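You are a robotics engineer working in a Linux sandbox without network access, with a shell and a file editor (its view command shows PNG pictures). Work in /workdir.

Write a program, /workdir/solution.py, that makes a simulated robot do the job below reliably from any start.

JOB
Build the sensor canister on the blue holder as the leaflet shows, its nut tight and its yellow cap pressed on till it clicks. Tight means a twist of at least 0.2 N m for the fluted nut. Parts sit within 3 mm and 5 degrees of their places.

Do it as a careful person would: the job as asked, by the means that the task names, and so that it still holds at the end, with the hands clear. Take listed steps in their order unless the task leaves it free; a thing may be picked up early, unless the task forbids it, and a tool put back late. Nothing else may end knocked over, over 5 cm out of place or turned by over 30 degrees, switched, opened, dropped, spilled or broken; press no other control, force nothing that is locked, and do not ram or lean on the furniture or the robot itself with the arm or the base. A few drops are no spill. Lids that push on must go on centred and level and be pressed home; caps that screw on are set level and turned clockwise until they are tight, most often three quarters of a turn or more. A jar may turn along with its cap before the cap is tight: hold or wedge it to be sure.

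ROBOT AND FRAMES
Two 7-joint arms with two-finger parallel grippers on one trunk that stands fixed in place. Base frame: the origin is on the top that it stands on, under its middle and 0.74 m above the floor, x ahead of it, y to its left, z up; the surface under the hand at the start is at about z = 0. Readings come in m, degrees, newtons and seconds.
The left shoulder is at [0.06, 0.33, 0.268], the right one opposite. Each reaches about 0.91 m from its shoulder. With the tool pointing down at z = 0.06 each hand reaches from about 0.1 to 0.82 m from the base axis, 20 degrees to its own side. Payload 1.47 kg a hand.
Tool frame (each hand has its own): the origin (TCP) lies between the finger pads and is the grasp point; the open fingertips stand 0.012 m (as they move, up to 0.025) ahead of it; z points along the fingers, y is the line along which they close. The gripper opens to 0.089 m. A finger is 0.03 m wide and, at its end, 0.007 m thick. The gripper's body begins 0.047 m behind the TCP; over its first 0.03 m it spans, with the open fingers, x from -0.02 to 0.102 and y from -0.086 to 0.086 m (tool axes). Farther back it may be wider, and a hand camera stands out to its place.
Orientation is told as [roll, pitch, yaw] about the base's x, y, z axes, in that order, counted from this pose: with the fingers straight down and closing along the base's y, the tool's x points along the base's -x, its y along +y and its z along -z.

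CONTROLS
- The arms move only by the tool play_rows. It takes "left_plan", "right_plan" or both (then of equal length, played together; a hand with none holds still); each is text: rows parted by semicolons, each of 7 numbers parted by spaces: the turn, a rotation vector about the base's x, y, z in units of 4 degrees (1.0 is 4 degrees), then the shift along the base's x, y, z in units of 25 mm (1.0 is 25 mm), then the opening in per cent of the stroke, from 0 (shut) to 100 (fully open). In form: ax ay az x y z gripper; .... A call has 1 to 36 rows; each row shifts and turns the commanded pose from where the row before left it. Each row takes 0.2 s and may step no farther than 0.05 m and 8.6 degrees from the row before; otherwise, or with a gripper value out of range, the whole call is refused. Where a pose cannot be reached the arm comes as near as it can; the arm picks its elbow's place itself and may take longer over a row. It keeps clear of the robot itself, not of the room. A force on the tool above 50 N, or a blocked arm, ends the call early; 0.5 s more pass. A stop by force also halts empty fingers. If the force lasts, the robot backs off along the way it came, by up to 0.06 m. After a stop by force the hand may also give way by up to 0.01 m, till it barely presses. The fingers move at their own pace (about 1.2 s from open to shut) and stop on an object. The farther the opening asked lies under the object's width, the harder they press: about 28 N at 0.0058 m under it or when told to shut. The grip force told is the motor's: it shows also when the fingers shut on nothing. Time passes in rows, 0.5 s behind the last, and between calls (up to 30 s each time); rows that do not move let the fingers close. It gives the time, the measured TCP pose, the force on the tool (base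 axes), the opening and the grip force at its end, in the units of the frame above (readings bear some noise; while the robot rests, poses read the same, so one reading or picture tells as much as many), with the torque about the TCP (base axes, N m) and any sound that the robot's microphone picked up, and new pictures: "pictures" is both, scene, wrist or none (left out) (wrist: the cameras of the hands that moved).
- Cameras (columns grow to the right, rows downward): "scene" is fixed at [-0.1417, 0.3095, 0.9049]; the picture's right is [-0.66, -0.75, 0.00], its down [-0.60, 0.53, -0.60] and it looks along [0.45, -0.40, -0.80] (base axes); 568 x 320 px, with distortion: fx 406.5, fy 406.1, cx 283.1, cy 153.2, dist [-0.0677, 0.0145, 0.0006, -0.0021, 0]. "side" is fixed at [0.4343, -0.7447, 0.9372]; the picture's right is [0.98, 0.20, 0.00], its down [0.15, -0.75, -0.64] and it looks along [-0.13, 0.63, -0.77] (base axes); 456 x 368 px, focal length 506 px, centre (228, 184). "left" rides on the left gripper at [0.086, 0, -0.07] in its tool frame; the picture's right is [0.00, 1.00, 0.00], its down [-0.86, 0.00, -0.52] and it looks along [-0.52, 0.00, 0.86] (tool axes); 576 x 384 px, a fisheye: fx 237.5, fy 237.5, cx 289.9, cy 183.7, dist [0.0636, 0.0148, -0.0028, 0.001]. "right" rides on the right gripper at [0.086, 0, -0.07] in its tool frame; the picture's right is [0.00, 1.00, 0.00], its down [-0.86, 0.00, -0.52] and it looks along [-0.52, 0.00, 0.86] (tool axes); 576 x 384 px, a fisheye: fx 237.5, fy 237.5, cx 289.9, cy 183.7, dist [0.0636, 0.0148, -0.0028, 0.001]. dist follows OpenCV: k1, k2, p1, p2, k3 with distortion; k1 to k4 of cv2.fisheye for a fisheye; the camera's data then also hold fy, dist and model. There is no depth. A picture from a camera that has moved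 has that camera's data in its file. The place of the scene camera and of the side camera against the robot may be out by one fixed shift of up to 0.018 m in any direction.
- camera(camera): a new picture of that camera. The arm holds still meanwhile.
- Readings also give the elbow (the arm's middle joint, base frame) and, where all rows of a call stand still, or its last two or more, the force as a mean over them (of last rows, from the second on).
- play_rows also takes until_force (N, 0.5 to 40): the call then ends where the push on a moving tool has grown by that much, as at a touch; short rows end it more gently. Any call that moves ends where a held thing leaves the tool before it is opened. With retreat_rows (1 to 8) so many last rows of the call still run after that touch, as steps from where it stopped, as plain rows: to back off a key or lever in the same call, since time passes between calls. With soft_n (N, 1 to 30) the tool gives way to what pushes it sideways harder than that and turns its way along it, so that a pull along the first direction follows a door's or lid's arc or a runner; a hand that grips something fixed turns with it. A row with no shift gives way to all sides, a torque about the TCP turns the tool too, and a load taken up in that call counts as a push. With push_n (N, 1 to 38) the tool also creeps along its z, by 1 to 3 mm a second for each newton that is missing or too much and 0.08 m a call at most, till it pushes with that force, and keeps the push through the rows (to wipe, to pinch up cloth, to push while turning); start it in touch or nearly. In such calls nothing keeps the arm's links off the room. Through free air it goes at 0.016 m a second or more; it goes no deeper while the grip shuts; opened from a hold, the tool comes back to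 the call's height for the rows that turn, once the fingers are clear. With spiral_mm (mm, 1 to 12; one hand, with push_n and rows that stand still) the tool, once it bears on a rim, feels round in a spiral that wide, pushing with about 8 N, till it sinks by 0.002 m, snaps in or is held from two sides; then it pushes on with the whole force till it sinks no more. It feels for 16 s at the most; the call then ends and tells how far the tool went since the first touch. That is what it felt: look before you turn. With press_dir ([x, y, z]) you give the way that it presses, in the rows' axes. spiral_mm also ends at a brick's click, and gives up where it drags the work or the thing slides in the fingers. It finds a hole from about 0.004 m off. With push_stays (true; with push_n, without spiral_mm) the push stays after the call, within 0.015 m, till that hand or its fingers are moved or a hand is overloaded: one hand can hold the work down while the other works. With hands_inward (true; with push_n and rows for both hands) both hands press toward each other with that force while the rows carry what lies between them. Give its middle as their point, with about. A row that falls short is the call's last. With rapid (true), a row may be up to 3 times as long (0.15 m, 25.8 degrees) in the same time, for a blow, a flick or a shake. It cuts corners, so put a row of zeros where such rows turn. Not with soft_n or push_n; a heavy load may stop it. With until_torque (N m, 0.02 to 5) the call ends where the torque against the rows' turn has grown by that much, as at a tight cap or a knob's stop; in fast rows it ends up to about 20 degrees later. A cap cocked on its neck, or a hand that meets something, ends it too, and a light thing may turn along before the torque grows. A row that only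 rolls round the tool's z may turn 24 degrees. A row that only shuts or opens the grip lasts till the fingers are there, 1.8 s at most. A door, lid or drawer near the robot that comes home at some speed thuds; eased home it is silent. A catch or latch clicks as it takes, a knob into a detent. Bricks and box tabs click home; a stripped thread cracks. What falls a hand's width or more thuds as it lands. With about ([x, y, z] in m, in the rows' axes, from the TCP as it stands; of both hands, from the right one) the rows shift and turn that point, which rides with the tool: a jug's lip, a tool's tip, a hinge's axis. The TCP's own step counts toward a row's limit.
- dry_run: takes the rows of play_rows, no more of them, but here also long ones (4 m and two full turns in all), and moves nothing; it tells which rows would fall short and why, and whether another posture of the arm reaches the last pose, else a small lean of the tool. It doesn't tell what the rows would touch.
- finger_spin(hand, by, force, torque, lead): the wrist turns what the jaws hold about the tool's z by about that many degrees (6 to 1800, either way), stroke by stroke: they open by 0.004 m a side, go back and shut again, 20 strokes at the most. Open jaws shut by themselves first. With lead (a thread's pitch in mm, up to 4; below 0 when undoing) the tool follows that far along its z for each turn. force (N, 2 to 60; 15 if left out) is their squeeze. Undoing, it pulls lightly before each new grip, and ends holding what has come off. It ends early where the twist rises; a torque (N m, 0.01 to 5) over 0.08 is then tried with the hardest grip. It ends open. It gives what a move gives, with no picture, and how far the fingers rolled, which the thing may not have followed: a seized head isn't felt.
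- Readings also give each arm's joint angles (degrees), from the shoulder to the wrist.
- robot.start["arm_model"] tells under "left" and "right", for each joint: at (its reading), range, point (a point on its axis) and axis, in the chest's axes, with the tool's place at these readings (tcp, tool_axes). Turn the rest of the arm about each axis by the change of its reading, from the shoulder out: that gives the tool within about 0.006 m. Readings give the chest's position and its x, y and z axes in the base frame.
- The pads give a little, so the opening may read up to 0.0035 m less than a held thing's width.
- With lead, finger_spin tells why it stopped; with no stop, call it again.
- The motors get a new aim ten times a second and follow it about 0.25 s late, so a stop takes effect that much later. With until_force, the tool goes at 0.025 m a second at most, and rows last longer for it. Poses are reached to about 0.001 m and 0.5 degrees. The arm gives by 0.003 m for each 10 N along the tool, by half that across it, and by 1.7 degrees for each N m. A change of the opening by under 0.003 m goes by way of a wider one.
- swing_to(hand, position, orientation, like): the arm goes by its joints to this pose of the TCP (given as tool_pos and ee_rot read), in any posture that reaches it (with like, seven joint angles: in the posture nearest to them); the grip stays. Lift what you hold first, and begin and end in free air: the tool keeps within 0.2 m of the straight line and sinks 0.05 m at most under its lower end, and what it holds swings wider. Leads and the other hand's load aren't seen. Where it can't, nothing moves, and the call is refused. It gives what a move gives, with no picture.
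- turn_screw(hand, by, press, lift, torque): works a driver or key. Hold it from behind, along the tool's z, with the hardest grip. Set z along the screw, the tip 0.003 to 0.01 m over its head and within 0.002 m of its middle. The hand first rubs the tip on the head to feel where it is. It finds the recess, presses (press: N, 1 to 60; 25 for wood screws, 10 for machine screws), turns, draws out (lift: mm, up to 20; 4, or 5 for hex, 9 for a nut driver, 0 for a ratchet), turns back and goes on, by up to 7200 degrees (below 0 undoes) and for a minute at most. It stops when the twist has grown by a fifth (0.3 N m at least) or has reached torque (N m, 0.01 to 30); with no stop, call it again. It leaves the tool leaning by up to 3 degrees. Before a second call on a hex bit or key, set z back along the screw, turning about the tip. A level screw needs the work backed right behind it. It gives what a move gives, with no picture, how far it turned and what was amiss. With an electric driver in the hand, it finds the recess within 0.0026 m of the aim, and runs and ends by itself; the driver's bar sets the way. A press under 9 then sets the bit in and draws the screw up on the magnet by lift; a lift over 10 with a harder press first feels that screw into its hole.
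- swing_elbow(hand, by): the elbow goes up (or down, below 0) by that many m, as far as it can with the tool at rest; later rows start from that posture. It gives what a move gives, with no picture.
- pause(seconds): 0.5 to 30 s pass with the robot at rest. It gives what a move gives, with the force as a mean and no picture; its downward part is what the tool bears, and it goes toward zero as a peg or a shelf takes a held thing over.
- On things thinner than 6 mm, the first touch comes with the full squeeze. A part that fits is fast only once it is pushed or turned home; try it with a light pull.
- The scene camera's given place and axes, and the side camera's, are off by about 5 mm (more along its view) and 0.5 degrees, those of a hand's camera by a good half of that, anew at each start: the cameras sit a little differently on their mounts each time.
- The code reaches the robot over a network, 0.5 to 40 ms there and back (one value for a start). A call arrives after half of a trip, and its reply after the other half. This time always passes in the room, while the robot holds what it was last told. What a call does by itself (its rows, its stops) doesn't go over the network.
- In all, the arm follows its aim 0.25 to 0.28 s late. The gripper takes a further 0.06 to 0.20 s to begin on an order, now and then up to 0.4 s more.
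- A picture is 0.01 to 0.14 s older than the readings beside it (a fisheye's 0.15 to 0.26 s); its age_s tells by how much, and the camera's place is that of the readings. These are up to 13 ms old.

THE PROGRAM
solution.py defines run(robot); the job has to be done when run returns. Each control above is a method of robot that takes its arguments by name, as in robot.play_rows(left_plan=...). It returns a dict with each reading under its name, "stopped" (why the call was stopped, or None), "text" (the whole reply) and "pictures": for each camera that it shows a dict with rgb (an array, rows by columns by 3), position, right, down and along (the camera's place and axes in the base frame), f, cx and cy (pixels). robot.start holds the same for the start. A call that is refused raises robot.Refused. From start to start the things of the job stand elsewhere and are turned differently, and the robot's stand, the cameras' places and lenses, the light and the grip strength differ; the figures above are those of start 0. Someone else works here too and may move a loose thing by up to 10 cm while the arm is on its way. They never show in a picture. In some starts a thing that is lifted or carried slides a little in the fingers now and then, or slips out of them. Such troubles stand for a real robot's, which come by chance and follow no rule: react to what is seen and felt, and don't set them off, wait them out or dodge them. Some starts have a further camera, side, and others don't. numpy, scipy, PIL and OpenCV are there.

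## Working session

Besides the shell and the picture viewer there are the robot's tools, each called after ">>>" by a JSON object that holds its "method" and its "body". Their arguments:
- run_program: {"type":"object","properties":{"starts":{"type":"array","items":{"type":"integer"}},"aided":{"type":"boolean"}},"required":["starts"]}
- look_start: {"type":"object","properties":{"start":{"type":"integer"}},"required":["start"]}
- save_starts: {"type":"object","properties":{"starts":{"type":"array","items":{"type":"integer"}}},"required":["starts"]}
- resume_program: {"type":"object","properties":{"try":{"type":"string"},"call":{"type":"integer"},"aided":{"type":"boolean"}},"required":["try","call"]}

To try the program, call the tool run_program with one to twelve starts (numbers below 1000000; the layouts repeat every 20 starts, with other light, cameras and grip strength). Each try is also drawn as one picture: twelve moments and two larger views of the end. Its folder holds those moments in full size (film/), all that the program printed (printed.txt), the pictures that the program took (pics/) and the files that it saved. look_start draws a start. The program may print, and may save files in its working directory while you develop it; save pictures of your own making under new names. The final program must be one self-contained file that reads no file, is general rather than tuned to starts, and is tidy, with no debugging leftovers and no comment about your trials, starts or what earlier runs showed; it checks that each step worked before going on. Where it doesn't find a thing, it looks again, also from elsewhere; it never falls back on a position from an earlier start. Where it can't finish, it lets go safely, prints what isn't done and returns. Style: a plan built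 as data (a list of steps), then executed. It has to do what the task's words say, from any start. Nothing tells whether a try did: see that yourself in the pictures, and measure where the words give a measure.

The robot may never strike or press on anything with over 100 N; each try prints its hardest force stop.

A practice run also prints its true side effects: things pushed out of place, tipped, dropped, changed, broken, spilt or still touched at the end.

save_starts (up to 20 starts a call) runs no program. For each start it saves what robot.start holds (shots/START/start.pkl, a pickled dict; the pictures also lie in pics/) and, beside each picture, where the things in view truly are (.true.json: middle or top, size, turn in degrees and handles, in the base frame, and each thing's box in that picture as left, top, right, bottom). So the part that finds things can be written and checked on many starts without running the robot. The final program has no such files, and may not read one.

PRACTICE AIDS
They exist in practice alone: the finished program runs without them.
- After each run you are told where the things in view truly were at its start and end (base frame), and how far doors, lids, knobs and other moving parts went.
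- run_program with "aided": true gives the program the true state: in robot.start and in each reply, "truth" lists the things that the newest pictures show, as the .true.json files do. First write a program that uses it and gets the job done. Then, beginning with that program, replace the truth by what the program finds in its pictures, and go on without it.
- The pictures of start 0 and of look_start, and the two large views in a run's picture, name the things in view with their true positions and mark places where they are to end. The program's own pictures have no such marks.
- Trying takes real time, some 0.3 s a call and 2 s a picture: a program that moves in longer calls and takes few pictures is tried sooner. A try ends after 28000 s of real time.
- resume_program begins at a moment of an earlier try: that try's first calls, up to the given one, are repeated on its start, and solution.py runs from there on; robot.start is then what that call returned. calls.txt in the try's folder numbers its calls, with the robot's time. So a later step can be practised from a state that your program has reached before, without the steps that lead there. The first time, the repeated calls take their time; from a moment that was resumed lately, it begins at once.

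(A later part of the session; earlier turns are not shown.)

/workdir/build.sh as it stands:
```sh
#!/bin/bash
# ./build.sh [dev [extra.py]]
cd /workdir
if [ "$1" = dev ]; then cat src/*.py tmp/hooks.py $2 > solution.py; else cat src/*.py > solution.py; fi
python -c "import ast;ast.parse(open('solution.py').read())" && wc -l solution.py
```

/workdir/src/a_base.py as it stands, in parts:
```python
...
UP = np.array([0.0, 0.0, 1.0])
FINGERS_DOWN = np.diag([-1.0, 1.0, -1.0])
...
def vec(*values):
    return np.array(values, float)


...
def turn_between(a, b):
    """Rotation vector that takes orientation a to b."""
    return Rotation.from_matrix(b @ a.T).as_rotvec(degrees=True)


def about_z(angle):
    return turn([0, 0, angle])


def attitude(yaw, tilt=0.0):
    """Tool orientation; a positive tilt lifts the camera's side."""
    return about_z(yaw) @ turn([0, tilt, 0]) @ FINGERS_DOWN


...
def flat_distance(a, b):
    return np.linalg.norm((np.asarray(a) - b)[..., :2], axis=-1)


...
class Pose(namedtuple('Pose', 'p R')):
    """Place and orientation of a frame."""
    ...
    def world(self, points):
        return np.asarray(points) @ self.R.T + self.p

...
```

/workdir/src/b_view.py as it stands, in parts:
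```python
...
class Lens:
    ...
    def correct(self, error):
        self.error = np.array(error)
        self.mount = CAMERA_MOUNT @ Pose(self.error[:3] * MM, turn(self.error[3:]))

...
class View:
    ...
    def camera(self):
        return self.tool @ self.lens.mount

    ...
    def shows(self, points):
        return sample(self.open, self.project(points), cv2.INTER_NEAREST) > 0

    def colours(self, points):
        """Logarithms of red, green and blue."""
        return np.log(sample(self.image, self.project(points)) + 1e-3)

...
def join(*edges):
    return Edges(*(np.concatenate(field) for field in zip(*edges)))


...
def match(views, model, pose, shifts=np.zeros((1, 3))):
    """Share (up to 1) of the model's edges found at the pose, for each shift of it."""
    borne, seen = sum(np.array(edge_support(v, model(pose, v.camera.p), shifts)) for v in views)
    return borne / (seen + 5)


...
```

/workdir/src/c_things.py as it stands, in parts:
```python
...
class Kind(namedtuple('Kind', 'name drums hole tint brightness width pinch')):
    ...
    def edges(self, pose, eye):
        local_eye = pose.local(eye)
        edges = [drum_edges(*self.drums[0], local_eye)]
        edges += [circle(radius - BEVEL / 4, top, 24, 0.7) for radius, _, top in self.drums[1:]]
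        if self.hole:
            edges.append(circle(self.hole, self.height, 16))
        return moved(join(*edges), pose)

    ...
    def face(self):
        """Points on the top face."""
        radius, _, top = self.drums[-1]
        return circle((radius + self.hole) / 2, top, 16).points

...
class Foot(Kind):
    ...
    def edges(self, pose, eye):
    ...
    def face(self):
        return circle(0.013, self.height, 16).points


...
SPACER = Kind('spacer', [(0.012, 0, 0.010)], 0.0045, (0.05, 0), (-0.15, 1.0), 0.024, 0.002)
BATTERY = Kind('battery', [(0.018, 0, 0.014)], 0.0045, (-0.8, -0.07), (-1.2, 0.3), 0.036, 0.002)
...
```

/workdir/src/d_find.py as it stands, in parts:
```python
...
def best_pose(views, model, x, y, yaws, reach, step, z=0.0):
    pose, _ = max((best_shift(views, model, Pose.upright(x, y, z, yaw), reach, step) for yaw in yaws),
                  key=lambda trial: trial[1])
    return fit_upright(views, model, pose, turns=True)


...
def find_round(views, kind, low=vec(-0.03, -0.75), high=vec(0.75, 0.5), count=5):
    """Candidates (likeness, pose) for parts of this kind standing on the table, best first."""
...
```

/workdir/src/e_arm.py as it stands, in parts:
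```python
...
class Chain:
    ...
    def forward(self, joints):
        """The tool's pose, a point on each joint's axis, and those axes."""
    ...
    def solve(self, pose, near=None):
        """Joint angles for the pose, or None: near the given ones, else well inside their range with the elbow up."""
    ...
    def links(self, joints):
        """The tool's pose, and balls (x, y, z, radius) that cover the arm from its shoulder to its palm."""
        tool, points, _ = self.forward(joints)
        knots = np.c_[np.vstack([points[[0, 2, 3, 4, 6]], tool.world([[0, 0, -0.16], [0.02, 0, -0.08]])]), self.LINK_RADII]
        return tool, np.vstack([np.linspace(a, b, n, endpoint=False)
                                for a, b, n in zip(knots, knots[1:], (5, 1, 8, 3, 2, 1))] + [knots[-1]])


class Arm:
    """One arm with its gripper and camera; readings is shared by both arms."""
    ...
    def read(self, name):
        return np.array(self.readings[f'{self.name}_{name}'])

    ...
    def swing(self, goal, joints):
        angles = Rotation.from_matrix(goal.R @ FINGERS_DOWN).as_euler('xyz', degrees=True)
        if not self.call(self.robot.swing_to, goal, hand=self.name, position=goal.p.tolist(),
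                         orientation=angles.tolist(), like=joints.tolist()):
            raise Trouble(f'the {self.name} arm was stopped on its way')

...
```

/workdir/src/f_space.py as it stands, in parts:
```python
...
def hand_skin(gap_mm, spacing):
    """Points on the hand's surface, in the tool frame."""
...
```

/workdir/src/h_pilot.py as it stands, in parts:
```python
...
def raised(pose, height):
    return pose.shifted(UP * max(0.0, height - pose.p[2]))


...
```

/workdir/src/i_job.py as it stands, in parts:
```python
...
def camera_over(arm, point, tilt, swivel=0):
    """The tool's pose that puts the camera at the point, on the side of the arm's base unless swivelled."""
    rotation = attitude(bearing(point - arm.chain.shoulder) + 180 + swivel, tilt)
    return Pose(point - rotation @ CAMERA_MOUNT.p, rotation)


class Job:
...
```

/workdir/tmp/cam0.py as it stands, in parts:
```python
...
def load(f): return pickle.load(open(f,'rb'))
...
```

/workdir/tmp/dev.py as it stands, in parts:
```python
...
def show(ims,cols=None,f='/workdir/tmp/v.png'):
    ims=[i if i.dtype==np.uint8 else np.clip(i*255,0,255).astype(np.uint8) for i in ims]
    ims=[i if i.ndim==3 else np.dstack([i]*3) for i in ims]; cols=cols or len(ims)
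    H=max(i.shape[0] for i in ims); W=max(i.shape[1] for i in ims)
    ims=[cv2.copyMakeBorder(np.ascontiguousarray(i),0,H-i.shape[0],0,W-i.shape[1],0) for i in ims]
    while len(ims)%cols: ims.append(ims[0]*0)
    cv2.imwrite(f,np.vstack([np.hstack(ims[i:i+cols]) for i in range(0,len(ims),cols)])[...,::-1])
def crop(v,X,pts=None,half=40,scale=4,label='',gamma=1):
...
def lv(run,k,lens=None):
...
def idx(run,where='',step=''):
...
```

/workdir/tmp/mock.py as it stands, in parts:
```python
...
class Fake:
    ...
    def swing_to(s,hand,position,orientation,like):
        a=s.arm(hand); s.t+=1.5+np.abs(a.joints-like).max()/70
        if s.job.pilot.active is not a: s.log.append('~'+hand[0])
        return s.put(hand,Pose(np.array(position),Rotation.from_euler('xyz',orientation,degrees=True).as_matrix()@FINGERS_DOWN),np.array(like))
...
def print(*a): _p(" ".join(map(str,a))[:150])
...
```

View /workdir/start0/pics/000_scene.png

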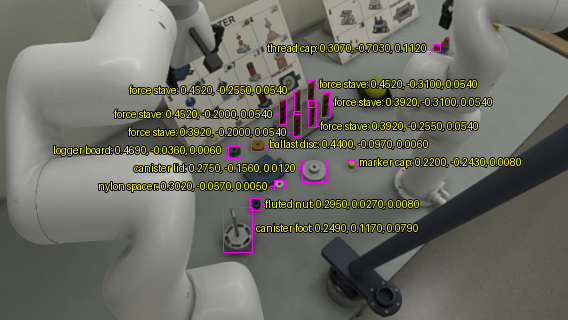

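```bash
cd /workdir && for s in 1 3; do echo "--- $s"; tail -n 9 runs/015_start$s/log.txt | cut -c1-300; done; echo; grep -n -B4 -A3 "left the tool" runs/015_start1/log.txt | cut -c1-280 | head -12;  grep -n -B3 -A1 "left the tool" runs/015_start2/log.txt | cut -c1-280 | head -8; grep -h "^==" runs/015_start3/log.txt | tr '\n' ';'; ls runs/015_start3/pics | head -5; head -c 1500 runs/015_start3/printed.txt
```

```text
--- 1
#135 t257.6 w684 r set_stave/approach/follow/move p 450.8 -154.3 220.5 err -0.7 -0.1 0.5 | -0.0 0.1 0.0 F -0.3 0.2 -0.3 Tz 0.03 gap 6.6 J 11 -11 0 135 36 56 81
#136 t259.1 w689 r set_stave/approach/follow/swing p 348.5 -24.1 250.2 err -0.3 0.1 0.2 | -0.1 0.3 -0.1 F 0.3 -0.3 0.6 Tz -0.02 gap 6.6 J 23 0 10 115 26 82 54
#137 t259.8 w694 r set_stave p 348.7 -24.4 250.3 err -0.1 -0.2 0.3 | -0.1 0.3 -0.2 F 0.4 0.9 1.3 Tz 0.00 gap 6.6 J 23 -0 10 115 26 82 54
   held force stave truth-belief (tool axes) 0.2 -0.7 -0.2 tilt 0 yaw -29.0 -119.3
#138 t261.6 w699 r set_stave/move p 348.7 -24.0 159.4 err -0.1 0.2 0.0 | 0.0 -0.1 -0.2 F 0.3 -0.5 -0.1 Tz 0.00 gap 6.6 J 23 6 10 124 28 68 48
#139 t262.4 w704 r set_stave p 348.8 -24.3 159.2 err 0.0 -0.1 -0.2 | 0.0 -0.1 -0.2 F -0.1 -0.5 -0.5 Tz 0.00 gap 6.6 J 23 6 10 124 28 68 48
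   held force stave truth-belief (tool axes) -0.2 -0.2 -0.1 tilt 1 yaw -29.0 -119.2
#140 t265.0 w716 r set_stave/feel_in/feel p 349.1 -24.2 147.5 err 0.3 -0.0 18.1 | 0.0 -0.1 -0.2 F -0.2 0.0 -0.4 Tz 0.02 gap 7.2 J 23 7 10 124 28 66 48 stopped in row 10 (right hand): the force on the tool changed by as much as was asked; the commanded pose now lies on the row's line, as far along as
!! Trouble('the stave does not go into its slot')
--- 3
#119 t231.3 w595 l set_stave/approach/follow/move p 451.4 -195.9 220.6 err -0.1 -0.2 0.6 | 0.2 -0.1 -0.0 F -0.2 -1.1 0.0 Tz 0.00 gap 7.1 J 49 22 0 98 30 41 119
#120 t233.1 w603 l set_stave/approach/follow/swing p 347.9 -26.0 330.9 err 0.2 0.1 0.9 | -0.1 -0.2 -0.0 F 0.5 -0.5 0.1 Tz 0.01 gap 7.1 J 34 2 3 100 27 90 64
#121 t233.8 w607 l set_stave p 348.0 -26.3 330.2 err 0.3 -0.2 0.2 | -0.0 -0.1 -0.1 F -0.4 -0.1 -0.1 Tz 0.02 gap 7.1 J 34 3 3 100 27 90 64
   held force stave truth-belief (tool axes) 0.0 0.6 -0.1 tilt 1 yaw -149.0 120.2
#122 t236.6 w618 l set_stave/move p 346.6 -25.1 156.4 err -1.1 1.0 -1.9 | -0.0 -0.1 -0.1 F -0.7 0.3 -0.9 Tz -0.02 gap 7.1 J 34 10 5 119 30 66 53
#123 t237.3 w624 l set_stave p 346.8 -25.2 156.6 err -0.9 0.9 -1.7 | -0.0 -0.1 -0.1 F -0.4 0.7 1.2 Tz 0.00 gap 7.1 J 34 10 5 119 30 66 53
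   held force stave truth-belief (tool axes) 0.3 0.7 0.1 tilt 1 yaw -149.0 120.2
#124 t239.7 w636 l set_stave/feel_in/feel p 347.0 -25.7 146.2 err -0.7 0.4 17.9 | 0.1 -0.0 -0.1 F -0.3 0.6 0.3 Tz 0.00 gap 7.2 J 34 11 5 119 30 64 53 stopped in row 9 (left hand): the force on the tool changed by as much as was asked; the commanded pose now lies on the row's line, as far along as th
!! Trouble('the stave does not go into its slot')

30-#26 t71.5 w158 r set_foot/fetch/move p 222.5 164.8 220.4 err 0.1 -0.4 0.4 | -0.1 0.0 -0.0 F -0.5 0.1 -0.3 Tz -0.04 gap 21.9 J 70 10 3 106 -0 64 -93
31-#27 t75.7 w163 r set_foot/fetch/take/feel p 222.2 165.6 129.9 err -0.2 0.4 -0.2 | 0.0 0.0 0.1 F -0.1 0.4 -1.0 Tz -0.01 gap 21.9 J 69 16 4 113 -1 50 -92
32-#28 t77.0 w166 r set_foot/fetch/take/set_fingers p 222.1 165.5 129.6 err -0.3 0.3 -0.5 | -0.1 0.0 0.1 F -0.3 0.3 -0.4 Tz 0.03 gap 7.9 J 69 16 4 113 -1 50 -92
33-#29 t78.5 w170 r set_foot/approach/follow/move p 221.9 164.9 220.8 err -0.5 -0.3 0.8 | 0.0 0.0 0.1 F 0.2 -0.1 -0.9 Tz 0.01 gap 7.9 J 67 10 5 106 -1 64 -92
34:#30 t79.7 w172 r set_foot/approach/follow/swing p 318.0 72.7 222.5 err -39.0 72.6 2.5 | -0.2 -0.5 20.2 F 8.0 -4.9 1.3 Tz 0.01 gap 0.2 J 59 2 -1 116 -1 62 -79 stopped (right hand): the held thing left the tool; the commanded pose is now the measured one
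35-!! Trouble('the foot slipped out of the fingers')
36-== set the foot into the holder cpu 28
37-#31 t82.3 w177 r set_foot/fetch/loose_part/look_round/approach/follow/swing p 415.5 -443.6 335.1 err -0.3 -0.8 0.3 | -0.1 -0.3 -0.2 F -0.2 -0.6 0.8 Tz 0.01 gap 0.2 J -18 -37 -0 139 -0 58 0
72-#60 t128.9 w288 r thread_ring/bring_over_rod/approach/follow/move p 291.4 215.7 220.6 err 0.2 1.2 0.6 | 0.0 0.0 -0.2 F -0.8 -0.6 -1.0 Tz 0.03 gap 28.6 J 65 24 3 86 -1 70 -7 heard: thud
73-!! Trouble('the ballast disc slipped out of the fingers')
74-== thread on the second ballast disc cpu 29
75:#61 t129.9 w290 r thread_ring/bring_over_rod/fetch/loose_part/look_round/approach/follow/swing p 298.8 211.2 223.0 err -117.0 654.0 -111.8 | -10.9 18.9 90.6 F 3.1 -1.1 2.5 Tz 0.01 gap 0.0 J 64 24 3 87 -2 69 -7 stopped (right hand): the held thing left the tool; the commanded p
76-!! Trouble('the right arm was stopped on its way')
== find the holder, the rack and the parts cpu 1;== set the foot into the holder cpu 25;== thread on the first ballast disc cpu 26;== thread on the second ballast disc cpu 27;== thread on the spacer cpu 29;== thread on the battery cpu 30;== thread on the logger board cpu 32;== set stave 1, pads outward cpu 33;000_left.json
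000_left.png
000_right.json
000_right.png
000_scene.json
set stave 1, pads outward: the stave does not go into its slot
```

```bash
cd /workdir && cat > tmp/t1.py <<'E'
exec(open('/workdir/tmp/dev.py').read())
ims=[]
for run in ('015_start3',):
    ks=idx(run,'set_stave')
    print(ks)
    for k in ks[-4:]:
        v=lv(run,k); ims.append(v.rgb)
show(ims,2)
E
python tmp/t1.py
```

```text
[114, 116, 121, 123]
```

View /workdir/tmp/v.png

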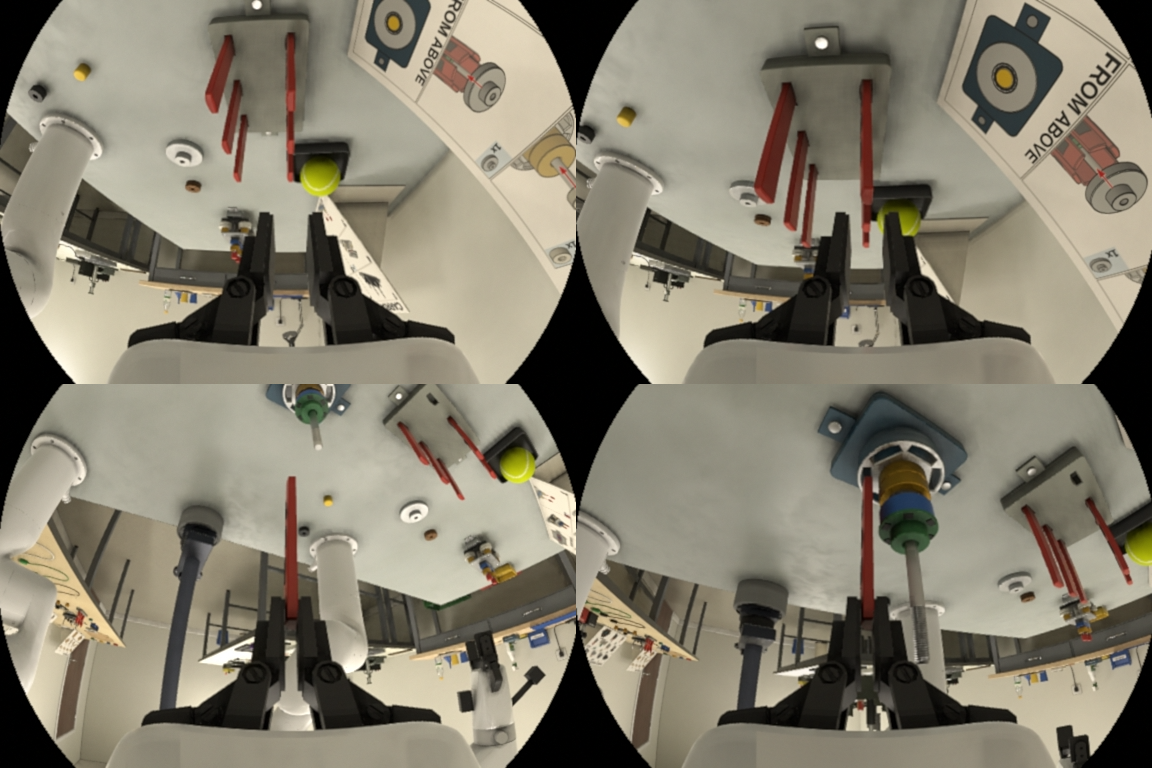

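```bash
cd /workdir && for s in 5 18 13; do grep -h "^#" runs/015_start$s/log.txt | awk '$4=="r"' | tail -n 1 | cut -c1-200; done; grep -n "other arm" runs/015_start13/log.txt | head -2 | cut -c1-420; for s in 0 9; do grep -h "^#" runs/015_start$s/log.txt | awk '$4=="r"' | tail -n 1 | cut -c1-200; done
cat > tmp/probe1.py <<'E'

def run(robot):
    job = Job(robot); L, R = job.arms; out = []
    rng = np.random.default_rng(0)
    for arm, other, s in ((L, R, -1), (R, L, 1)):
        for az in (45, 0):
            t = camera_over(arm, vec(0.35, -0.3 * s, 0.43), 0); arm.swing(t, arm.chain.solve(t))
            a = az * s
            t = Pose(other.chain.shoulder * (1, 1, 0) + about_z(a) @ vec(0.34, 0, 0.3), attitude(a + 180)); other.swing(t, other.chain.solve(t))
            t = camera_over(arm, vec(0.25, 0.0, 0.33), 0); arm.swing(t, arm.chain.solve(t))
            n = 0
            while n < 90:
                p = vec(rng.uniform(0.03, 0.24), s * rng.uniform(-0.1, 0.33), rng.choice([0.028, 0.028, 0.13, 0.22]))
                goal = Pose(p, attitude(rng.uniform(0, 360), rng.choice([0, 0, 16, -16, 32, -32])))
                q = arm.chain.solve(goal)
                if q is None or flat_distance(p, other.chain.shoulder) < 0.09: continue
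                top = raised(goal, 0.25); q1 = arm.chain.solve(top)
                if q1 is None: continue
                n += 1
                poses = [arm.chain.forward(j)[0] for j in np.linspace(arm.joints, q1, 10)[1:]] + [goal]
                rows = [[*turn_between(a_.R, b.R) / 4, *(b.p - a_.p) / 0.025, 50] for a_, b in zip([arm.aim] + poses, poses)]
                plan = ';'.join(' '.join(f'{value:.5f}' for value in row) for row in rows)
                try: r = robot.dry_run(**{arm.name + '_plan': plan}); text = r['text']
                except robot.Refused as e: text = 'REF ' + str(e)
                out.append((arm.name, other.joints, goal.p, goal.R, q, q1, text))
    _pk.dump(out, open('probe.pkl', 'wb')); print(r.keys(), r.get('t'))
E
./build.sh dev tmp/probe1.py
```

```text
#23 t64.3 w146 r set_foot/fetch/approach/make_way/follow/swing p 388.2 -418.8 300.5 err -0.2 -0.7 0.5 | 0.1 0.1 -0.0 F -0.4 -0.2 -0.7 Tz -0.01 gap 88.7 J -15 -27 0 131 0 76 -0
#17 t45.5 w108 r survey/approach/make_way/follow/swing p 354.0 -499.6 299.9 err -0.5 0.3 -0.1 | -0.0 0.1 -0.2 F 0.0 -1.1 0.2 Tz -0.01 gap 88.8 J -29 -27 -1 131 -0 76 1
#261 t468.2 w1165 r thread_ring/bring_over_rod/fetch p 402.5 -267.2 56.9 err 0.2 0.3 0.0 | -0.1 -0.1 -0.1 F 0.3 -0.3 0.0 Tz 0.02 gap 32.2 J 11 1 -2 147 5 39 -160
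66:#55 t123.6 w270 r thread_ring/bring_over_rod/fetch/move p 206.4 230.9 190.6 err 0.3 -0.4 134.3 | 0.0 0.0 -0.2 F 0.0 0.7 1.2 Tz 0.02 gap 49.8 J 75 23 0 93 0 64 90 right hand out of reach, approached as far as the arm can: row 3 (row 3: the arm would meet the other arm; short by 0.032 m and 0.0 degrees)
#17 t45.0 w106 r survey/approach/make_way/follow/swing p 293.4 -465.2 300.0 err -0.5 -0.3 0.0 | 0.2 -0.2 0.0 F -0.6 0.0 -0.9 Tz 0.00 gap 88.7 J -30 -42 0 140 0 81 -0
#17 t45.2 w102 r survey/approach/make_way/follow/swing p 293.5 -465.3 300.0 err -0.2 -0.4 0.0 | 0.3 0.1 0.2 F -0.3 -1.4 0.2 Tz -0.01 gap 89.1 J -30 -42 0 140 0 82 -0
1509 solution.py
```

>>> {"method": "run_program", "body": {"starts": [5]}}

```text
start 5: the program crashed; ended at 31 s after 188 calls; force stops 1, the hardest at 58 N; side effects: none; picture: runs/016_start5/film.png
truly, at the start (base frame, m): canister foot middle [0.11, -0.201, 0.079], turned 115.0 degrees; ballast disc middle [0.192, -0.015, 0.006], turned -54.0 degrees; ballast disc middle [0.285, -0.325, 0.006], turned 136.0 degrees; nylon spacer middle [0.247, 0.104, 0.005], turned -107.0 degrees; ring battery middle [0.484, -0.315, 0.007], turned 90.0 degrees; logger board middle [0.275, -0.042, 0.006], turned -5.0 degrees; force stave middle [0.56, -0.288, 0.054], turned -45.0 degrees; force stave middle [0.599, -0.327, 0.054], turned -45.0 degrees; force stave middle [0.638, -0.366, 0.054], turned -45.0 degrees; force stave middle [0.602, -0.246, 0.054], turned -45.0 degrees; force stave middle [0.641, -0.285, 0.054], turned -45.0 degrees; force stave middle [0.68, -0.324, 0.054], turned -45.0 degrees; canister lid middle [0.493, -0.585, 0.012], turned -96.0 degrees; fluted nut middle [0.405, -0.297, 0.008],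 turned -58.0 degrees; marker cap middle [0.506, -0.206, 0.008], turned -74.0 degrees; leaflet middle [0.626, -0.01, 0.133], turned -45.0 degrees
truly, at the end (base frame, m): canister foot middle [0.11, -0.201, 0.079], turned 115.0 degrees; ballast disc middle [0.192, -0.015, 0.006], turned -54.0 degrees; ballast disc middle [0.285, -0.325, 0.006], turned 136.0 degrees; nylon spacer middle [0.247, 0.104, 0.005], turned -107.0 degrees; ring battery middle [0.484, -0.315, 0.007], turned 90.0 degrees; logger board middle [0.275, -0.042, 0.006], turned -5.0 degrees; force stave middle [0.56, -0.288, 0.054], turned -45.0 degrees; force stave middle [0.599, -0.327, 0.054], turned -45.0 degrees; force stave middle [0.638, -0.366, 0.054], turned -45.0 degrees; force stave middle [0.602, -0.246, 0.054], turned -45.0 degrees; force stave middle [0.641, -0.285, 0.054], turned -45.0 degrees; force stave middle [0.68, -0.324, 0.054], turned -45.0 degrees; canister lid middle [0.493, -0.585, 0.012], turned -96.0 degrees; fluted nut middle [0.405, -0.297, 0.008], turned -58.0 degrees; marker cap middle [0.506, -0.206, 0.008], turned -74.0 degrees; leaflet middle [0.626, -0.01, 0.133], turned -45.0 degrees
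Traceback (most recent call last):
  File "solution.py", line 1492, in run
    t = Pose(other.chain.shoulder * (1, 1, 0) + about_z(a) @ vec(0.34, 0, 0.3), attitude(a + 180)); other.swing(t, other.chain.solve(t))
                                                                                                    ~~~~~~~~~~~^^^^^^^^^^^^^^^^^^^^^^^^^
  File "solution.py", line 791, in swing
    raise Trouble(f'the {self.name} arm was stopped on its way')
<run_path>.Trouble: the left arm was stopped on its way
```

```bash
cd /workdir && sed -i 's/for az in (45, 0):/for az in ((45, 0) if s < 0 else (0,)):/; s/vec(0.34, 0, 0.3)/vec(0.3, 0, 0.35)/' tmp/probe1.py && ./build.sh dev tmp/probe1.py; tail -n 2 runs/016_start5/log.txt | cut -c1-400
```

```text
1509 solution.py
#7 t28.6 w90 r swing p 264.5 -308.7 359.7 err 0.0 0.2 -0.3 | -0.1 -0.0 0.1 F 0.6 0.4 0.4 Tz -0.04 gap 88.7 J 6 -53 0 136 0 97 -0
#8 t30.6 w91 l swing p 374.6 301.3 281.0 err 74.3 -269.0 -19.0 | 2.4 0.8 -53.0 F 0.2 0.2 0.4 Tz 0.03 gap 88.5 J 4 -32 2 138 -1 74 -2 stops so far: 1, the hardest at 58 N stopped (left hand): the force on the tool passed its limit at 58 N (the readings are from after the stop); the commanded pose is now the measured one
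```

>>> {"method": "run_program", "body": {"starts": [0], "aided": true}}

```text
start 0: the program ran to its end; ended at 26 s after 279 calls; force stops 0; side effects: none; picture: runs/017_start0/film.png
truly, at the start (base frame, m): canister foot middle [0.249, 0.117, 0.079], turned -76.0 degrees; ballast disc middle [0.44, -0.097, 0.006], turned -13.0 degrees; ballast disc middle [0.373, 0.219, 0.006], turned 161.0 degrees; nylon spacer middle [0.302, -0.057, 0.005], turned 74.0 degrees; ring battery middle [0.353, 0.287, 0.007], turned 125.0 degrees; logger board middle [0.469, -0.036, 0.006], turned 18.0 degrees; force stave middle [0.392, -0.2, 0.054], turned -90.0 degrees; force stave middle [0.392, -0.255, 0.054], turned -90.0 degrees; force stave middle [0.392, -0.31, 0.054], turned -90.0 degrees; force stave middle [0.452, -0.2, 0.054], turned -90.0 degrees; force stave middle [0.452, -0.255, 0.054], turned -90.0 degrees; force stave middle [0.452, -0.31, 0.054], turned -90.0 degrees; canister lid middle [0.275, -0.156, 0.012], turned 41.0 degrees; fluted nut middle [0.295, 0.027, 0.008], turned 121.0 degrees; marker cap middle [0.22, -0.243, 0.008], turned -171.0 degrees; thread cap middle [0.307, -0.703, 0.112], turned -90.0 degrees
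truly, at the end (base frame, m): canister foot middle [0.249, 0.117, 0.079], turned -76.0 degrees; ballast disc middle [0.44, -0.097, 0.006], turned -13.0 degrees; ballast disc middle [0.373, 0.219, 0.006], turned 161.0 degrees; nylon spacer middle [0.302, -0.057, 0.005], turned 74.0 degrees; ring battery middle [0.353, 0.287, 0.007], turned 125.0 degrees; logger board middle [0.469, -0.036, 0.006], turned 18.0 degrees; force stave middle [0.392, -0.2, 0.054], turned -90.0 degrees; force stave middle [0.392, -0.255, 0.054], turned -90.0 degrees; force stave middle [0.392, -0.31, 0.054], turned -90.0 degrees; force stave middle [0.452, -0.2, 0.054], turned -90.0 degrees; force stave middle [0.452, -0.255, 0.054], turned -90.0 degrees; force stave middle [0.452, -0.31, 0.054], turned -90.0 degrees; canister lid middle [0.275, -0.156, 0.012], turned 41.0 degrees; fluted nut middle [0.295, 0.027, 0.008], turned 121.0 degrees; marker cap middle [0.22, -0.243, 0.008], turned -171.0 degrees; leaflet middle [0.617, -0.153, 0.133], turned -91.0 degrees
dict_keys(['stopped', 'text', 'every row is in reach', 'truth', 'pictures']) None
```

```bash
cd /workdir && grep -n "swing_to" runs/015_start0/calls.txt | tail -n 1 | cut -c1-420; grep -n "swing_to" runs/015_start9/calls.txt | tail -n 1 | cut -c1-420; cat > tmp/t1.py <<'E'
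exec(open('/workdir/tmp/dev.py').read())
import re,collections
P=pickle.load(open('/workdir/runs/017_start0/probe.pkl','rb'))
s=pickle.load(open('/workdir/shots/0/start.pkl','rb'))
A={h:Arm(None,s,h) for h in ('left','right')}
print(A['left'].chain.limits)
print(collections.Counter(re.sub(r'[-\d.]+','#',re.sub(r'row \d+','row',p[-1]))[:150] for p in P).most_common(8))
rows=[]
for name,oj,p,R,q,q1,text in P:
    a=A[name]; o=A['left' if name=='right' else 'right']
    res=[]
    for j in (q,q1):
        tool,balls=a.chain.links(j); skin=tool.world(hand_skin(44,0.01))
        ob=o.chain.links(oj)[1]
        sh=o.chain.shoulder
        low=skin[skin[:,2]<0.34]
        res.append([flat_distance(low,sh).min(), flat_distance(skin,np.zeros(3)).min(),
          (np.linalg.norm(balls[:,None,:3]-ob[:,:3],axis=-1)-balls[:,3:]-ob[:,3]).min(), (flat_distance(balls[:,:3],np.zeros(3))-balls[:,3]).min(),
          (np.linalg.norm(skin[:,None,:3]-ob[:,:3],axis=-1)-ob[:,3]).min()])
    res=np.min(res,0)*1000
    kind='ok' if 'every row is in reach' in text else 'arm' if 'other arm' in text else 'body' if 'body' in text else 'else'
    rows.append((kind,res,text,name,p))
print('hand-column, hand-pole, links-other, links-pole, hand-other')
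ok=np.array([r[1] for r in rows if r[0]=='ok']); print('ok',len(ok),np.sort(ok,0)[:6])
for k in ('arm','body','else'):
    L=[r for r in rows if r[0]==k]; print(k,len(L))
    key={'arm':lambda r:-min(r[1][0]-70,r[1][2],r[1][4]),'body':lambda r:-min(r[1][1],r[1][3]),'else':lambda r:0}[k]
    for r in sorted(L,key=key)[:9]: print('  ',r[1].round(),r[3][0],r[4],re.findall(r'row \d+[^)]{0,60}',r[2])[:1])
E
python tmp/t1.py
```

```text
108:108 209.0 s swing_to
108:108 213.6 s swing_to
[[-175.  175.]
 [-116.  118.]
 [-175.  175.]
 [  -3.  181.]
 [-175.  175.]
 [ -95.  178.]
 [-175.  175.]]
[('every row is in reach', 160), ('left hand would fall short: row, #, #, # (row: the arm would meet the other arm; short by # m and # degrees; no clear posture reaches the last pose fr', 15), ('left hand would fall short: row, #, # (row: the arm would meet the other arm; short by # m and # degrees; no clear posture reaches the last pose from ', 13), ('left hand would fall short: row, # (row: the arm would meet the other arm; short by # m and # degrees; no clear posture reaches the last pose from her', 12), ("left hand would fall short: row (row: the arm would meet the robot's body; short by # m and # degrees; no clear posture reaches the last pose from her", 10), ('right hand would fall short: row, # (row: the arm would meet the other arm; short by # m and # degrees; no clear posture reaches the last pose from he', 9), ("right hand would fall short: row (row: the arm would meet the robot's body; short by # m and # degrees; no clear posture reaches the last pose from he", 7), ('left hand would fall short: row, #, #, #, # (row: the arm would meet the other arm; short by # m and # degrees; no clear posture reaches the last pose', 6)]
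hand-column, hand-pole, links-other, links-pole, hand-other
ok 160 [[ 87.79   2.31   9.5  -28.07  12.91]
 [101.88   4.23  15.55 -14.25  21.58]
 [102.03   4.55  28.49 -12.72  27.59]
 [103.23   4.63  32.63 -10.65  30.29]
 [103.25  15.43  39.43  -8.87  32.2 ]
 [110.78  18.79  39.8   -6.2   35.45]]
arm 88
   [147.  48.  78. -16.  83.] r [0.09 0.06 0.03] ['row 10 (row 10: the arm would meet the other arm; short by 0.163 m']
   [152.  47.  77. -23.  73.] l [ 0.03 -0.11  0.03] ['row 9, 10 (row 9: the arm would meet the other arm; short by 0.01']
   [140. 236.  70. 103.  65.] l [ 0.2  -0.17  0.13] ['row 10 (row 10: the arm would meet the other arm; short by 0.12 m ']
   [136.  52.  74.  17.  64.] r [0.07 0.11 0.13] ['row 10 (row 10: the arm would meet the other arm; short by 0.08 m ']
   [145. 118.  63.  63.  68.] l [ 0.2  -0.16  0.22] ['row 9, 10 (row 9: the arm would meet the other arm; short by 0.01']
   [139.  51.  69. -28.  63.] r [0.06 0.13 0.03] ['row 9, 10 (row 9: the arm would meet the other arm; short by 0.02']
   [175.  11.  59.   1.  78.] l [ 0.08 -0.    0.03] ['row 10 (row 10: the arm would meet the other arm; short by 0.129 m']
   [135. 143.  59.  54.  55.] l [ 0.15 -0.15  0.13] ['row 10 (row 10: the arm would meet the other arm; short by 0.115 m']
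   [122. 163.  51.  66.  52.] r [0.14 0.14 0.03] ['row 10 (row 10: the arm would meet the other arm; short by 0.208 m']
body 22
   [ 89. 187.  14.  52.  23.] r [0.22 0.26 0.03] ["row 10 (row 10: the arm would meet the robot's body; short by 0.00"]
   [241.  36. 142.  24. 137.] l [0.08 0.03 0.03] ["row 10 (row 10: the arm would meet the robot's body; short by 0.06"]
   [195.  23. 147.  31. 126.] l [0.09 0.   0.03] ["row 10 (row 10: the arm would meet the robot's body; short by 0.03"]
   [164.  30. 113.  15.  97.] l [ 0.08 -0.05  0.03] ["row 10 (row 10: the arm would meet the robot's body; short by 0.03"]
   [271.  14. 217.  14. 206.] l [0.06 0.06 0.03] ["row 10 (row 10: the arm would meet the robot's body; short by 0.08"]
   [258.   9. 192.  16. 183.] r [ 0.06 -0.06  0.03] ["row 10 (row 10: the arm would meet the robot's body; short by 0.08"]
   [305.  17. 243.   2. 231.] l [0.1  0.03 0.03] ["row 10 (row 10: the arm would meet the robot's body; short by 0.02"]
   [185.   5. 127.   1. 115.] l [ 0.06 -0.06  0.03] ["row 10 (row 10: the arm would meet the robot's body; short by 0.04"]
   [202.  33. 100.  -4.  98.] l [ 0.16 -0.06  0.03] ["row 10 (row 10: the arm would meet the robot's body; short by 0.01"]
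else 0
```

```bash
cd /workdir && cat > tmp/t1.py <<'E'
exec(open('/workdir/tmp/dev.py').read())
import re
from scipy.optimize import differential_evolution
P=pickle.load(open('/workdir/runs/017_start0/probe.pkl','rb'))
s=pickle.load(open('/workdir/shots/0/start.pkl','rb'))
A={h:Arm(None,s,h) for h in ('left','right')}
D=[];Y=[];I=[]
for name,oj,p,R,q,q1,text in P:
    a=A[name]; o=A['left' if name=='right' else 'right']
    rows=re.findall(r'fall short: row ([\d, ]+)',text); first=int(rows[0].split(',')[0]) if rows else 11
    kind=0 if first==11 else 1 if 'other arm' in text.split('short by')[0] else 2
    if first<9: continue
    d=[]
    for j in ((q1,) if first==9 else (q,q1)):
        tool,pts,_=a.chain.forward(j)
        own=[np.linspace(pts[3],pts[4],6),np.linspace(pts[4],pts[6],3),tool.world([[0,0,-0.2],[0,0,-0.16]]),tool.world([[0,0,-0.12],[0,0,-0.08]]),tool.world([[0,0,-0.04],[0,0,0]]),tool.world([[0.09,0,-0.085]])]
        _,op,_=o.chain.forward(oj); sh=o.chain.shoulder
        oth=[np.linspace(sh*(1,1,0),sh*(1,1,0.7),8),sh[None],np.linspace(sh,op[2],8)[2:],np.linspace(op[3],op[4],8),np.linspace([0,0,0],[0,0,0.27],12),np.linspace([0,0,0.27],[0,0,0.9],25)]
        d.append([[np.linalg.norm(u[:,None]-w,axis=-1).min() for w in oth] for u in own])
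    D.append(np.min(d,0)*1000); Y.append(kind); I.append((name,p))
D=np.array(D);Y=np.array(Y); print(len(Y),np.bincount(Y))
print('min over ok (rows: forearm,wrist,flange,body,fingers,camera; cols: column, shoulder, upper, fore, pole low, pole high)'); M=D[Y==0].min(0); print(M.round())
for k,cols in ((1,slice(0,4)),(2,slice(4,6))):
    ex=(D[Y==k][:,:,cols]-M[:,cols]); m=ex.reshape(len(ex),-1).min(1); print(k,'unexplained',(m>0).sum(),'of',len(m),np.sort(m)[::-1][:20].round())
    for i in np.argsort(-m)[:3]: print(D[Y==k][i].round().tolist())
E
python tmp/t1.py
```

```text
220 [160  39  21]
min over ok (rows: forearm,wrist,flange,body,fingers,camera; cols: column, shoulder, upper, fore, pole low, pole high)
[[242. 226. 206. 172.  67.  49.]
 [174. 182. 181. 172.  51.  43.]
 [174. 179. 162. 173.  51.  36.]
 [165. 174. 192. 234.  52.  43.]
 [143. 144. 175. 299.  43.  44.]
 [134. 129. 147. 211.  29.  29.]]
1 unexplained 12 of 39 [ 37.  32.  24.  20.  19.  10.   8.   7.   4.   4.   3.   2.  -0.  -2.  -3.  -6.  -7. -11. -12. -20.]
[[309.0, 267.0, 263.0, 256.0, 245.0, 177.0], [232.0, 221.0, 244.0, 256.0, 342.0, 336.0], [236.0, 223.0, 248.0, 263.0, 348.0, 348.0], [214.0, 220.0, 228.0, 303.0, 306.0, 306.0], [213.0, 214.0, 228.0, 350.0, 264.0, 264.0], [236.0, 236.0, 270.0, 368.0, 384.0, 384.0]]
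[[430.0, 376.0, 318.0, 304.0, 232.0, 50.0], [308.0, 260.0, 228.0, 271.0, 172.0, 50.0], [316.0, 265.0, 230.0, 246.0, 180.0, 113.0], [265.0, 232.0, 223.0, 288.0, 127.0, 113.0], [232.0, 225.0, 228.0, 343.0, 113.0, 113.0], [303.0, 273.0, 245.0, 314.0, 126.0, 108.0]]
[[410.0, 358.0, 260.0, 269.0, 253.0, 127.0], [301.0, 253.0, 214.0, 261.0, 243.0, 147.0], [308.0, 258.0, 215.0, 237.0, 251.0, 202.0], [260.0, 227.0, 216.0, 285.0, 241.0, 224.0], [230.0, 221.0, 225.0, 344.0, 246.0, 245.0], [261.0, 235.0, 214.0, 307.0, 152.0, 148.0]]
2 unexplained 11 of 21 [ 69.  47.  41.  33.  28.  25.   9.   8.   8.   7.   5.  -5. -11. -13. -13. -16. -17. -29. -37. -38.]
[[243.0, 238.0, 279.0, 262.0, 165.0, 118.0], [158.0, 192.0, 196.0, 233.0, 212.0, 173.0], [158.0, 175.0, 197.0, 208.0, 235.0, 235.0], [159.0, 170.0, 196.0, 251.0, 276.0, 276.0], [169.0, 170.0, 217.0, 309.0, 318.0, 318.0], [164.0, 164.0, 198.0, 329.0, 220.0, 220.0]]
[[336.0, 324.0, 290.0, 296.0, 136.0, 129.0], [305.0, 319.0, 272.0, 296.0, 133.0, 133.0], [287.0, 296.0, 259.0, 286.0, 137.0, 137.0], [316.0, 327.0, 283.0, 331.0, 108.0, 108.0], [347.0, 347.0, 322.0, 388.0, 91.0, 93.0], [389.0, 402.0, 330.0, 364.0, 89.0, 89.0]]
[[368.0, 357.0, 373.0, 365.0, 122.0, 122.0], [335.0, 350.0, 348.0, 365.0, 112.0, 112.0], [319.0, 326.0, 342.0, 345.0, 116.0, 116.0], [346.0, 356.0, 355.0, 404.0, 93.0, 93.0], [376.0, 377.0, 385.0, 466.0, 88.0, 89.0], [417.0, 429.0, 419.0, 456.0, 96.0, 96.0]]
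```

```bash
cd /workdir && cat > tmp/probe1.py <<'E'

def run(robot):
    job = Job(robot); L, R = job.arms
    def rows_text(arm, poses):
        rows = [[*turn_between(a_.R, b.R) / 4, *(b.p - a_.p) / 0.025, 50] for a_, b in zip([arm.aim] + poses, poses)]
        return robot.dry_run(**{arm.name + '_plan': ';'.join(' '.join(f'{value:.5f}' for value in row) for row in rows)})['text'][:200]
    q = vec(-30, -42, 0, 140, 0, 81, 0); R.swing(R.chain.forward(q)[0], q)
    q0 = vec(49, 22, 0, 99, 30, 40, 119); t0 = L.chain.forward(q0)[0]
    t = raised(t0, 0.35); L.swing(t, L.chain.solve(t)); L.swing(t0, q0)
    for z, like in ((0.22, 1), (0.22, 0), (0.25, 1), (0.3, 1)):
        goal = Pose(vec(0.341, -0.070, z), about_z(60) @ t0.R); q = L.chain.solve(goal)
        print(z, like, q.round(), rows_text(L, [goal]))
        angles = Rotation.from_matrix(goal.R @ FINGERS_DOWN).as_euler('xyz', degrees=True)
        try:
            r = robot.swing_to(hand='left', position=goal.p.tolist(), orientation=angles.tolist(), **({'like': q.tolist()} if like else {}))
            L.readings.update(r); print('ok', L.joints); L.swing(t0, q0)
        except robot.Refused as e: print(e)
E
./build.sh dev tmp/probe1.py
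```

```text
1500 solution.py
```

>>> {"method": "run_program", "body": {"starts": [0], "aided": true}}

```text
start 0: the program ran to its end; ended at 49 s after 15 calls; force stops 0; side effects: none; picture: runs/018_start0/film.png
truly, at the start (base frame, m): canister foot middle [0.249, 0.117, 0.079], turned -76.0 degrees; ballast disc middle [0.44, -0.097, 0.006], turned -13.0 degrees; ballast disc middle [0.373, 0.219, 0.006], turned 161.0 degrees; nylon spacer middle [0.302, -0.057, 0.005], turned 74.0 degrees; ring battery middle [0.353, 0.287, 0.007], turned 125.0 degrees; logger board middle [0.469, -0.036, 0.006], turned 18.0 degrees; force stave middle [0.392, -0.2, 0.054], turned -90.0 degrees; force stave middle [0.392, -0.255, 0.054], turned -90.0 degrees; force stave middle [0.392, -0.31, 0.054], turned -90.0 degrees; force stave middle [0.452, -0.2, 0.054], turned -90.0 degrees; force stave middle [0.452, -0.255, 0.054], turned -90.0 degrees; force stave middle [0.452, -0.31, 0.054], turned -90.0 degrees; canister lid middle [0.275, -0.156, 0.012], turned 41.0 degrees; fluted nut middle [0.295, 0.027, 0.008], turned 121.0 degrees; marker cap middle [0.22, -0.243, 0.008], turned -171.0 degrees; thread cap middle [0.307, -0.703, 0.112], turned -90.0 degrees
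truly, at the end (base frame, m): canister foot middle [0.249, 0.117, 0.079], turned -76.0 degrees; ballast disc middle [0.44, -0.097, 0.006], turned -13.0 degrees; ballast disc middle [0.373, 0.219, 0.006], turned 161.0 degrees; nylon spacer middle [0.302, -0.057, 0.005], turned 74.0 degrees; ring battery middle [0.353, 0.287, 0.007], turned 125.0 degrees; logger board middle [0.469, -0.036, 0.006], turned 18.0 degrees; force stave middle [0.392, -0.2, 0.054], turned -90.0 degrees; force stave middle [0.392, -0.255, 0.054], turned -90.0 degrees; force stave middle [0.392, -0.31, 0.054], turned -90.0 degrees; force stave middle [0.452, -0.2, 0.054], turned -90.0 degrees; force stave middle [0.452, -0.255, 0.054], turned -90.0 degrees; force stave middle [0.452, -0.31, 0.054], turned -90.0 degrees; canister lid middle [0.275, -0.156, 0.012], turned 41.0 degrees; fluted nut middle [0.295, 0.027, 0.008], turned 121.0 degrees; marker cap middle [0.22, -0.243, 0.008], turned -171.0 degrees; leaflet middle [0.617, -0.153, 0.133], turned -91.0 degrees
0.22 1 [  58.  -10.    0.  139.  -29.   28. -129.] every row is in reach
ok [ 5.750e+01 -1.000e+01  1.000e-01  1.388e+02 -2.920e+01  2.760e+01
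 -1.290e+02]
0.22 0 [  58.  -10.    0.  139.  -29.   28. -129.] every row is in reach
ok [  9.2  24.6  72.3 110.3 121.6 -54.2  78.9]
0.25 1 [  58.  -13.    0.  136.  -26.   33. -133.] every row is in reach
ok [  59.1  -12.6   -0.7  136.3  -25.7   32.6 -132.4]
0.3 1 [  59.  -16.    0.  131.  -22.   41. -137.] every row is in reach
ok [  60.6  -15.7   -1.2  130.9  -21.9   40.8 -136.9]
```

```bash
cd /workdir && cat > tmp/t1.py <<'E'
exec(open('/workdir/tmp/dev.py').read())
ims=[]
ks=idx('015_start2','survey'); V=[lv('015_start2',k) for k in ks]
last=lv('015_start2',idx('015_start2')[11])
for v in V: v.lens.correct(last.lens.error if v.d['hand']==last.d['hand'] else V[-1].lens.error if v.d['hand']==V[-1].d['hand'] else v.lens.error)
P=vec(0.532,0.192,0.014)
for v in V:
    if v.shows(P): ims.append(crop(v,P,half=40,scale=3))
print([(round(s,2),p.p) for s,p in find_round(V[:6],BATTERY)])
v=lv('015_start13',261); p=[p for p in v.loose if p.kind is SPACER][0]
ims.append(crop(v,p.pose.p,SPACER.edges(p.pose,v.camera.p),half=60,scale=2)); ims.append(cv2.resize(v.open*255,None,fx=0.4,fy=0.4))
pose = best_pose([v], SPACER.edges, *p.pose.p[:2], [0], 0.002, 0.001); print(match([v],SPACER.edges,pose), v.colours(pose.world(SPACER.face()))[::4])
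show(ims,4)
E
python tmp/t1.py
```

```text
[(np.float64(0.17), array([0.53, 0.19, 0.  ]))]
[0.18] [[-0.05 -0.98 -1.06]
 [ 0.   -0.9  -0.96]
 [ 0.05 -0.91 -0.98]
 [-0.   -0.89 -0.96]]
```

View /workdir/tmp/v.png

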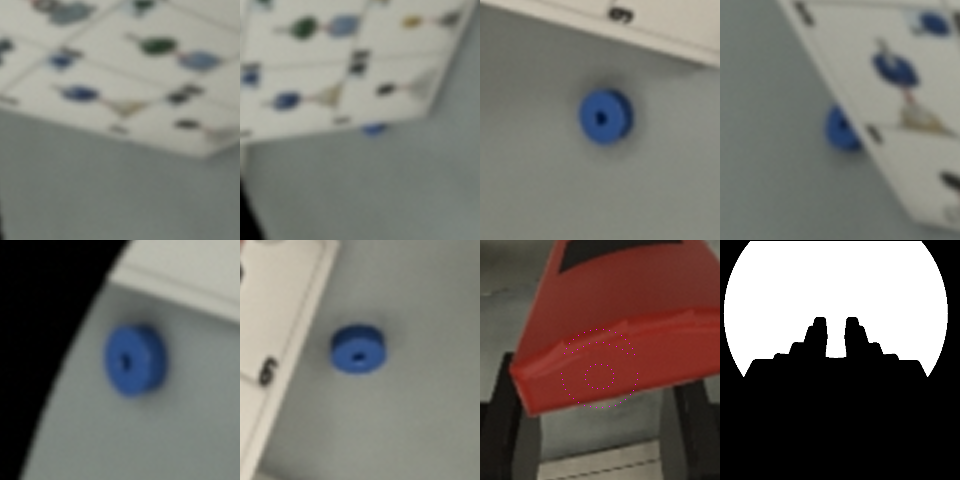

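```bash
cd /workdir && cp -r src src_v1 && cat > tmp/t1.py <<'E'
exec(open('/workdir/tmp/dev.py').read())
ims=[]
for run in ('015_start3','015_start1'):
  for k in idx(run,'bring_over_rod')+idx(run,'set_foot')[:1]:
    v=lv(run,k)
    if v.kind: ims.append(crop(v,v.held.world(UP*v.kind.height),None,half=75,scale=1.5,label=v.kind.name))
show(ims[:12],6)
print(v.T[0])
E
python tmp/t1.py
```

```text
{'name': 'canister foot', 'centre': [0.357, 0.0, 0.107], 'size': [0.066, 0.066, 0.157], 'yaw': -150.0, 'tilt': 0, 'foot_top_z': [0.028, 0.185]}
```

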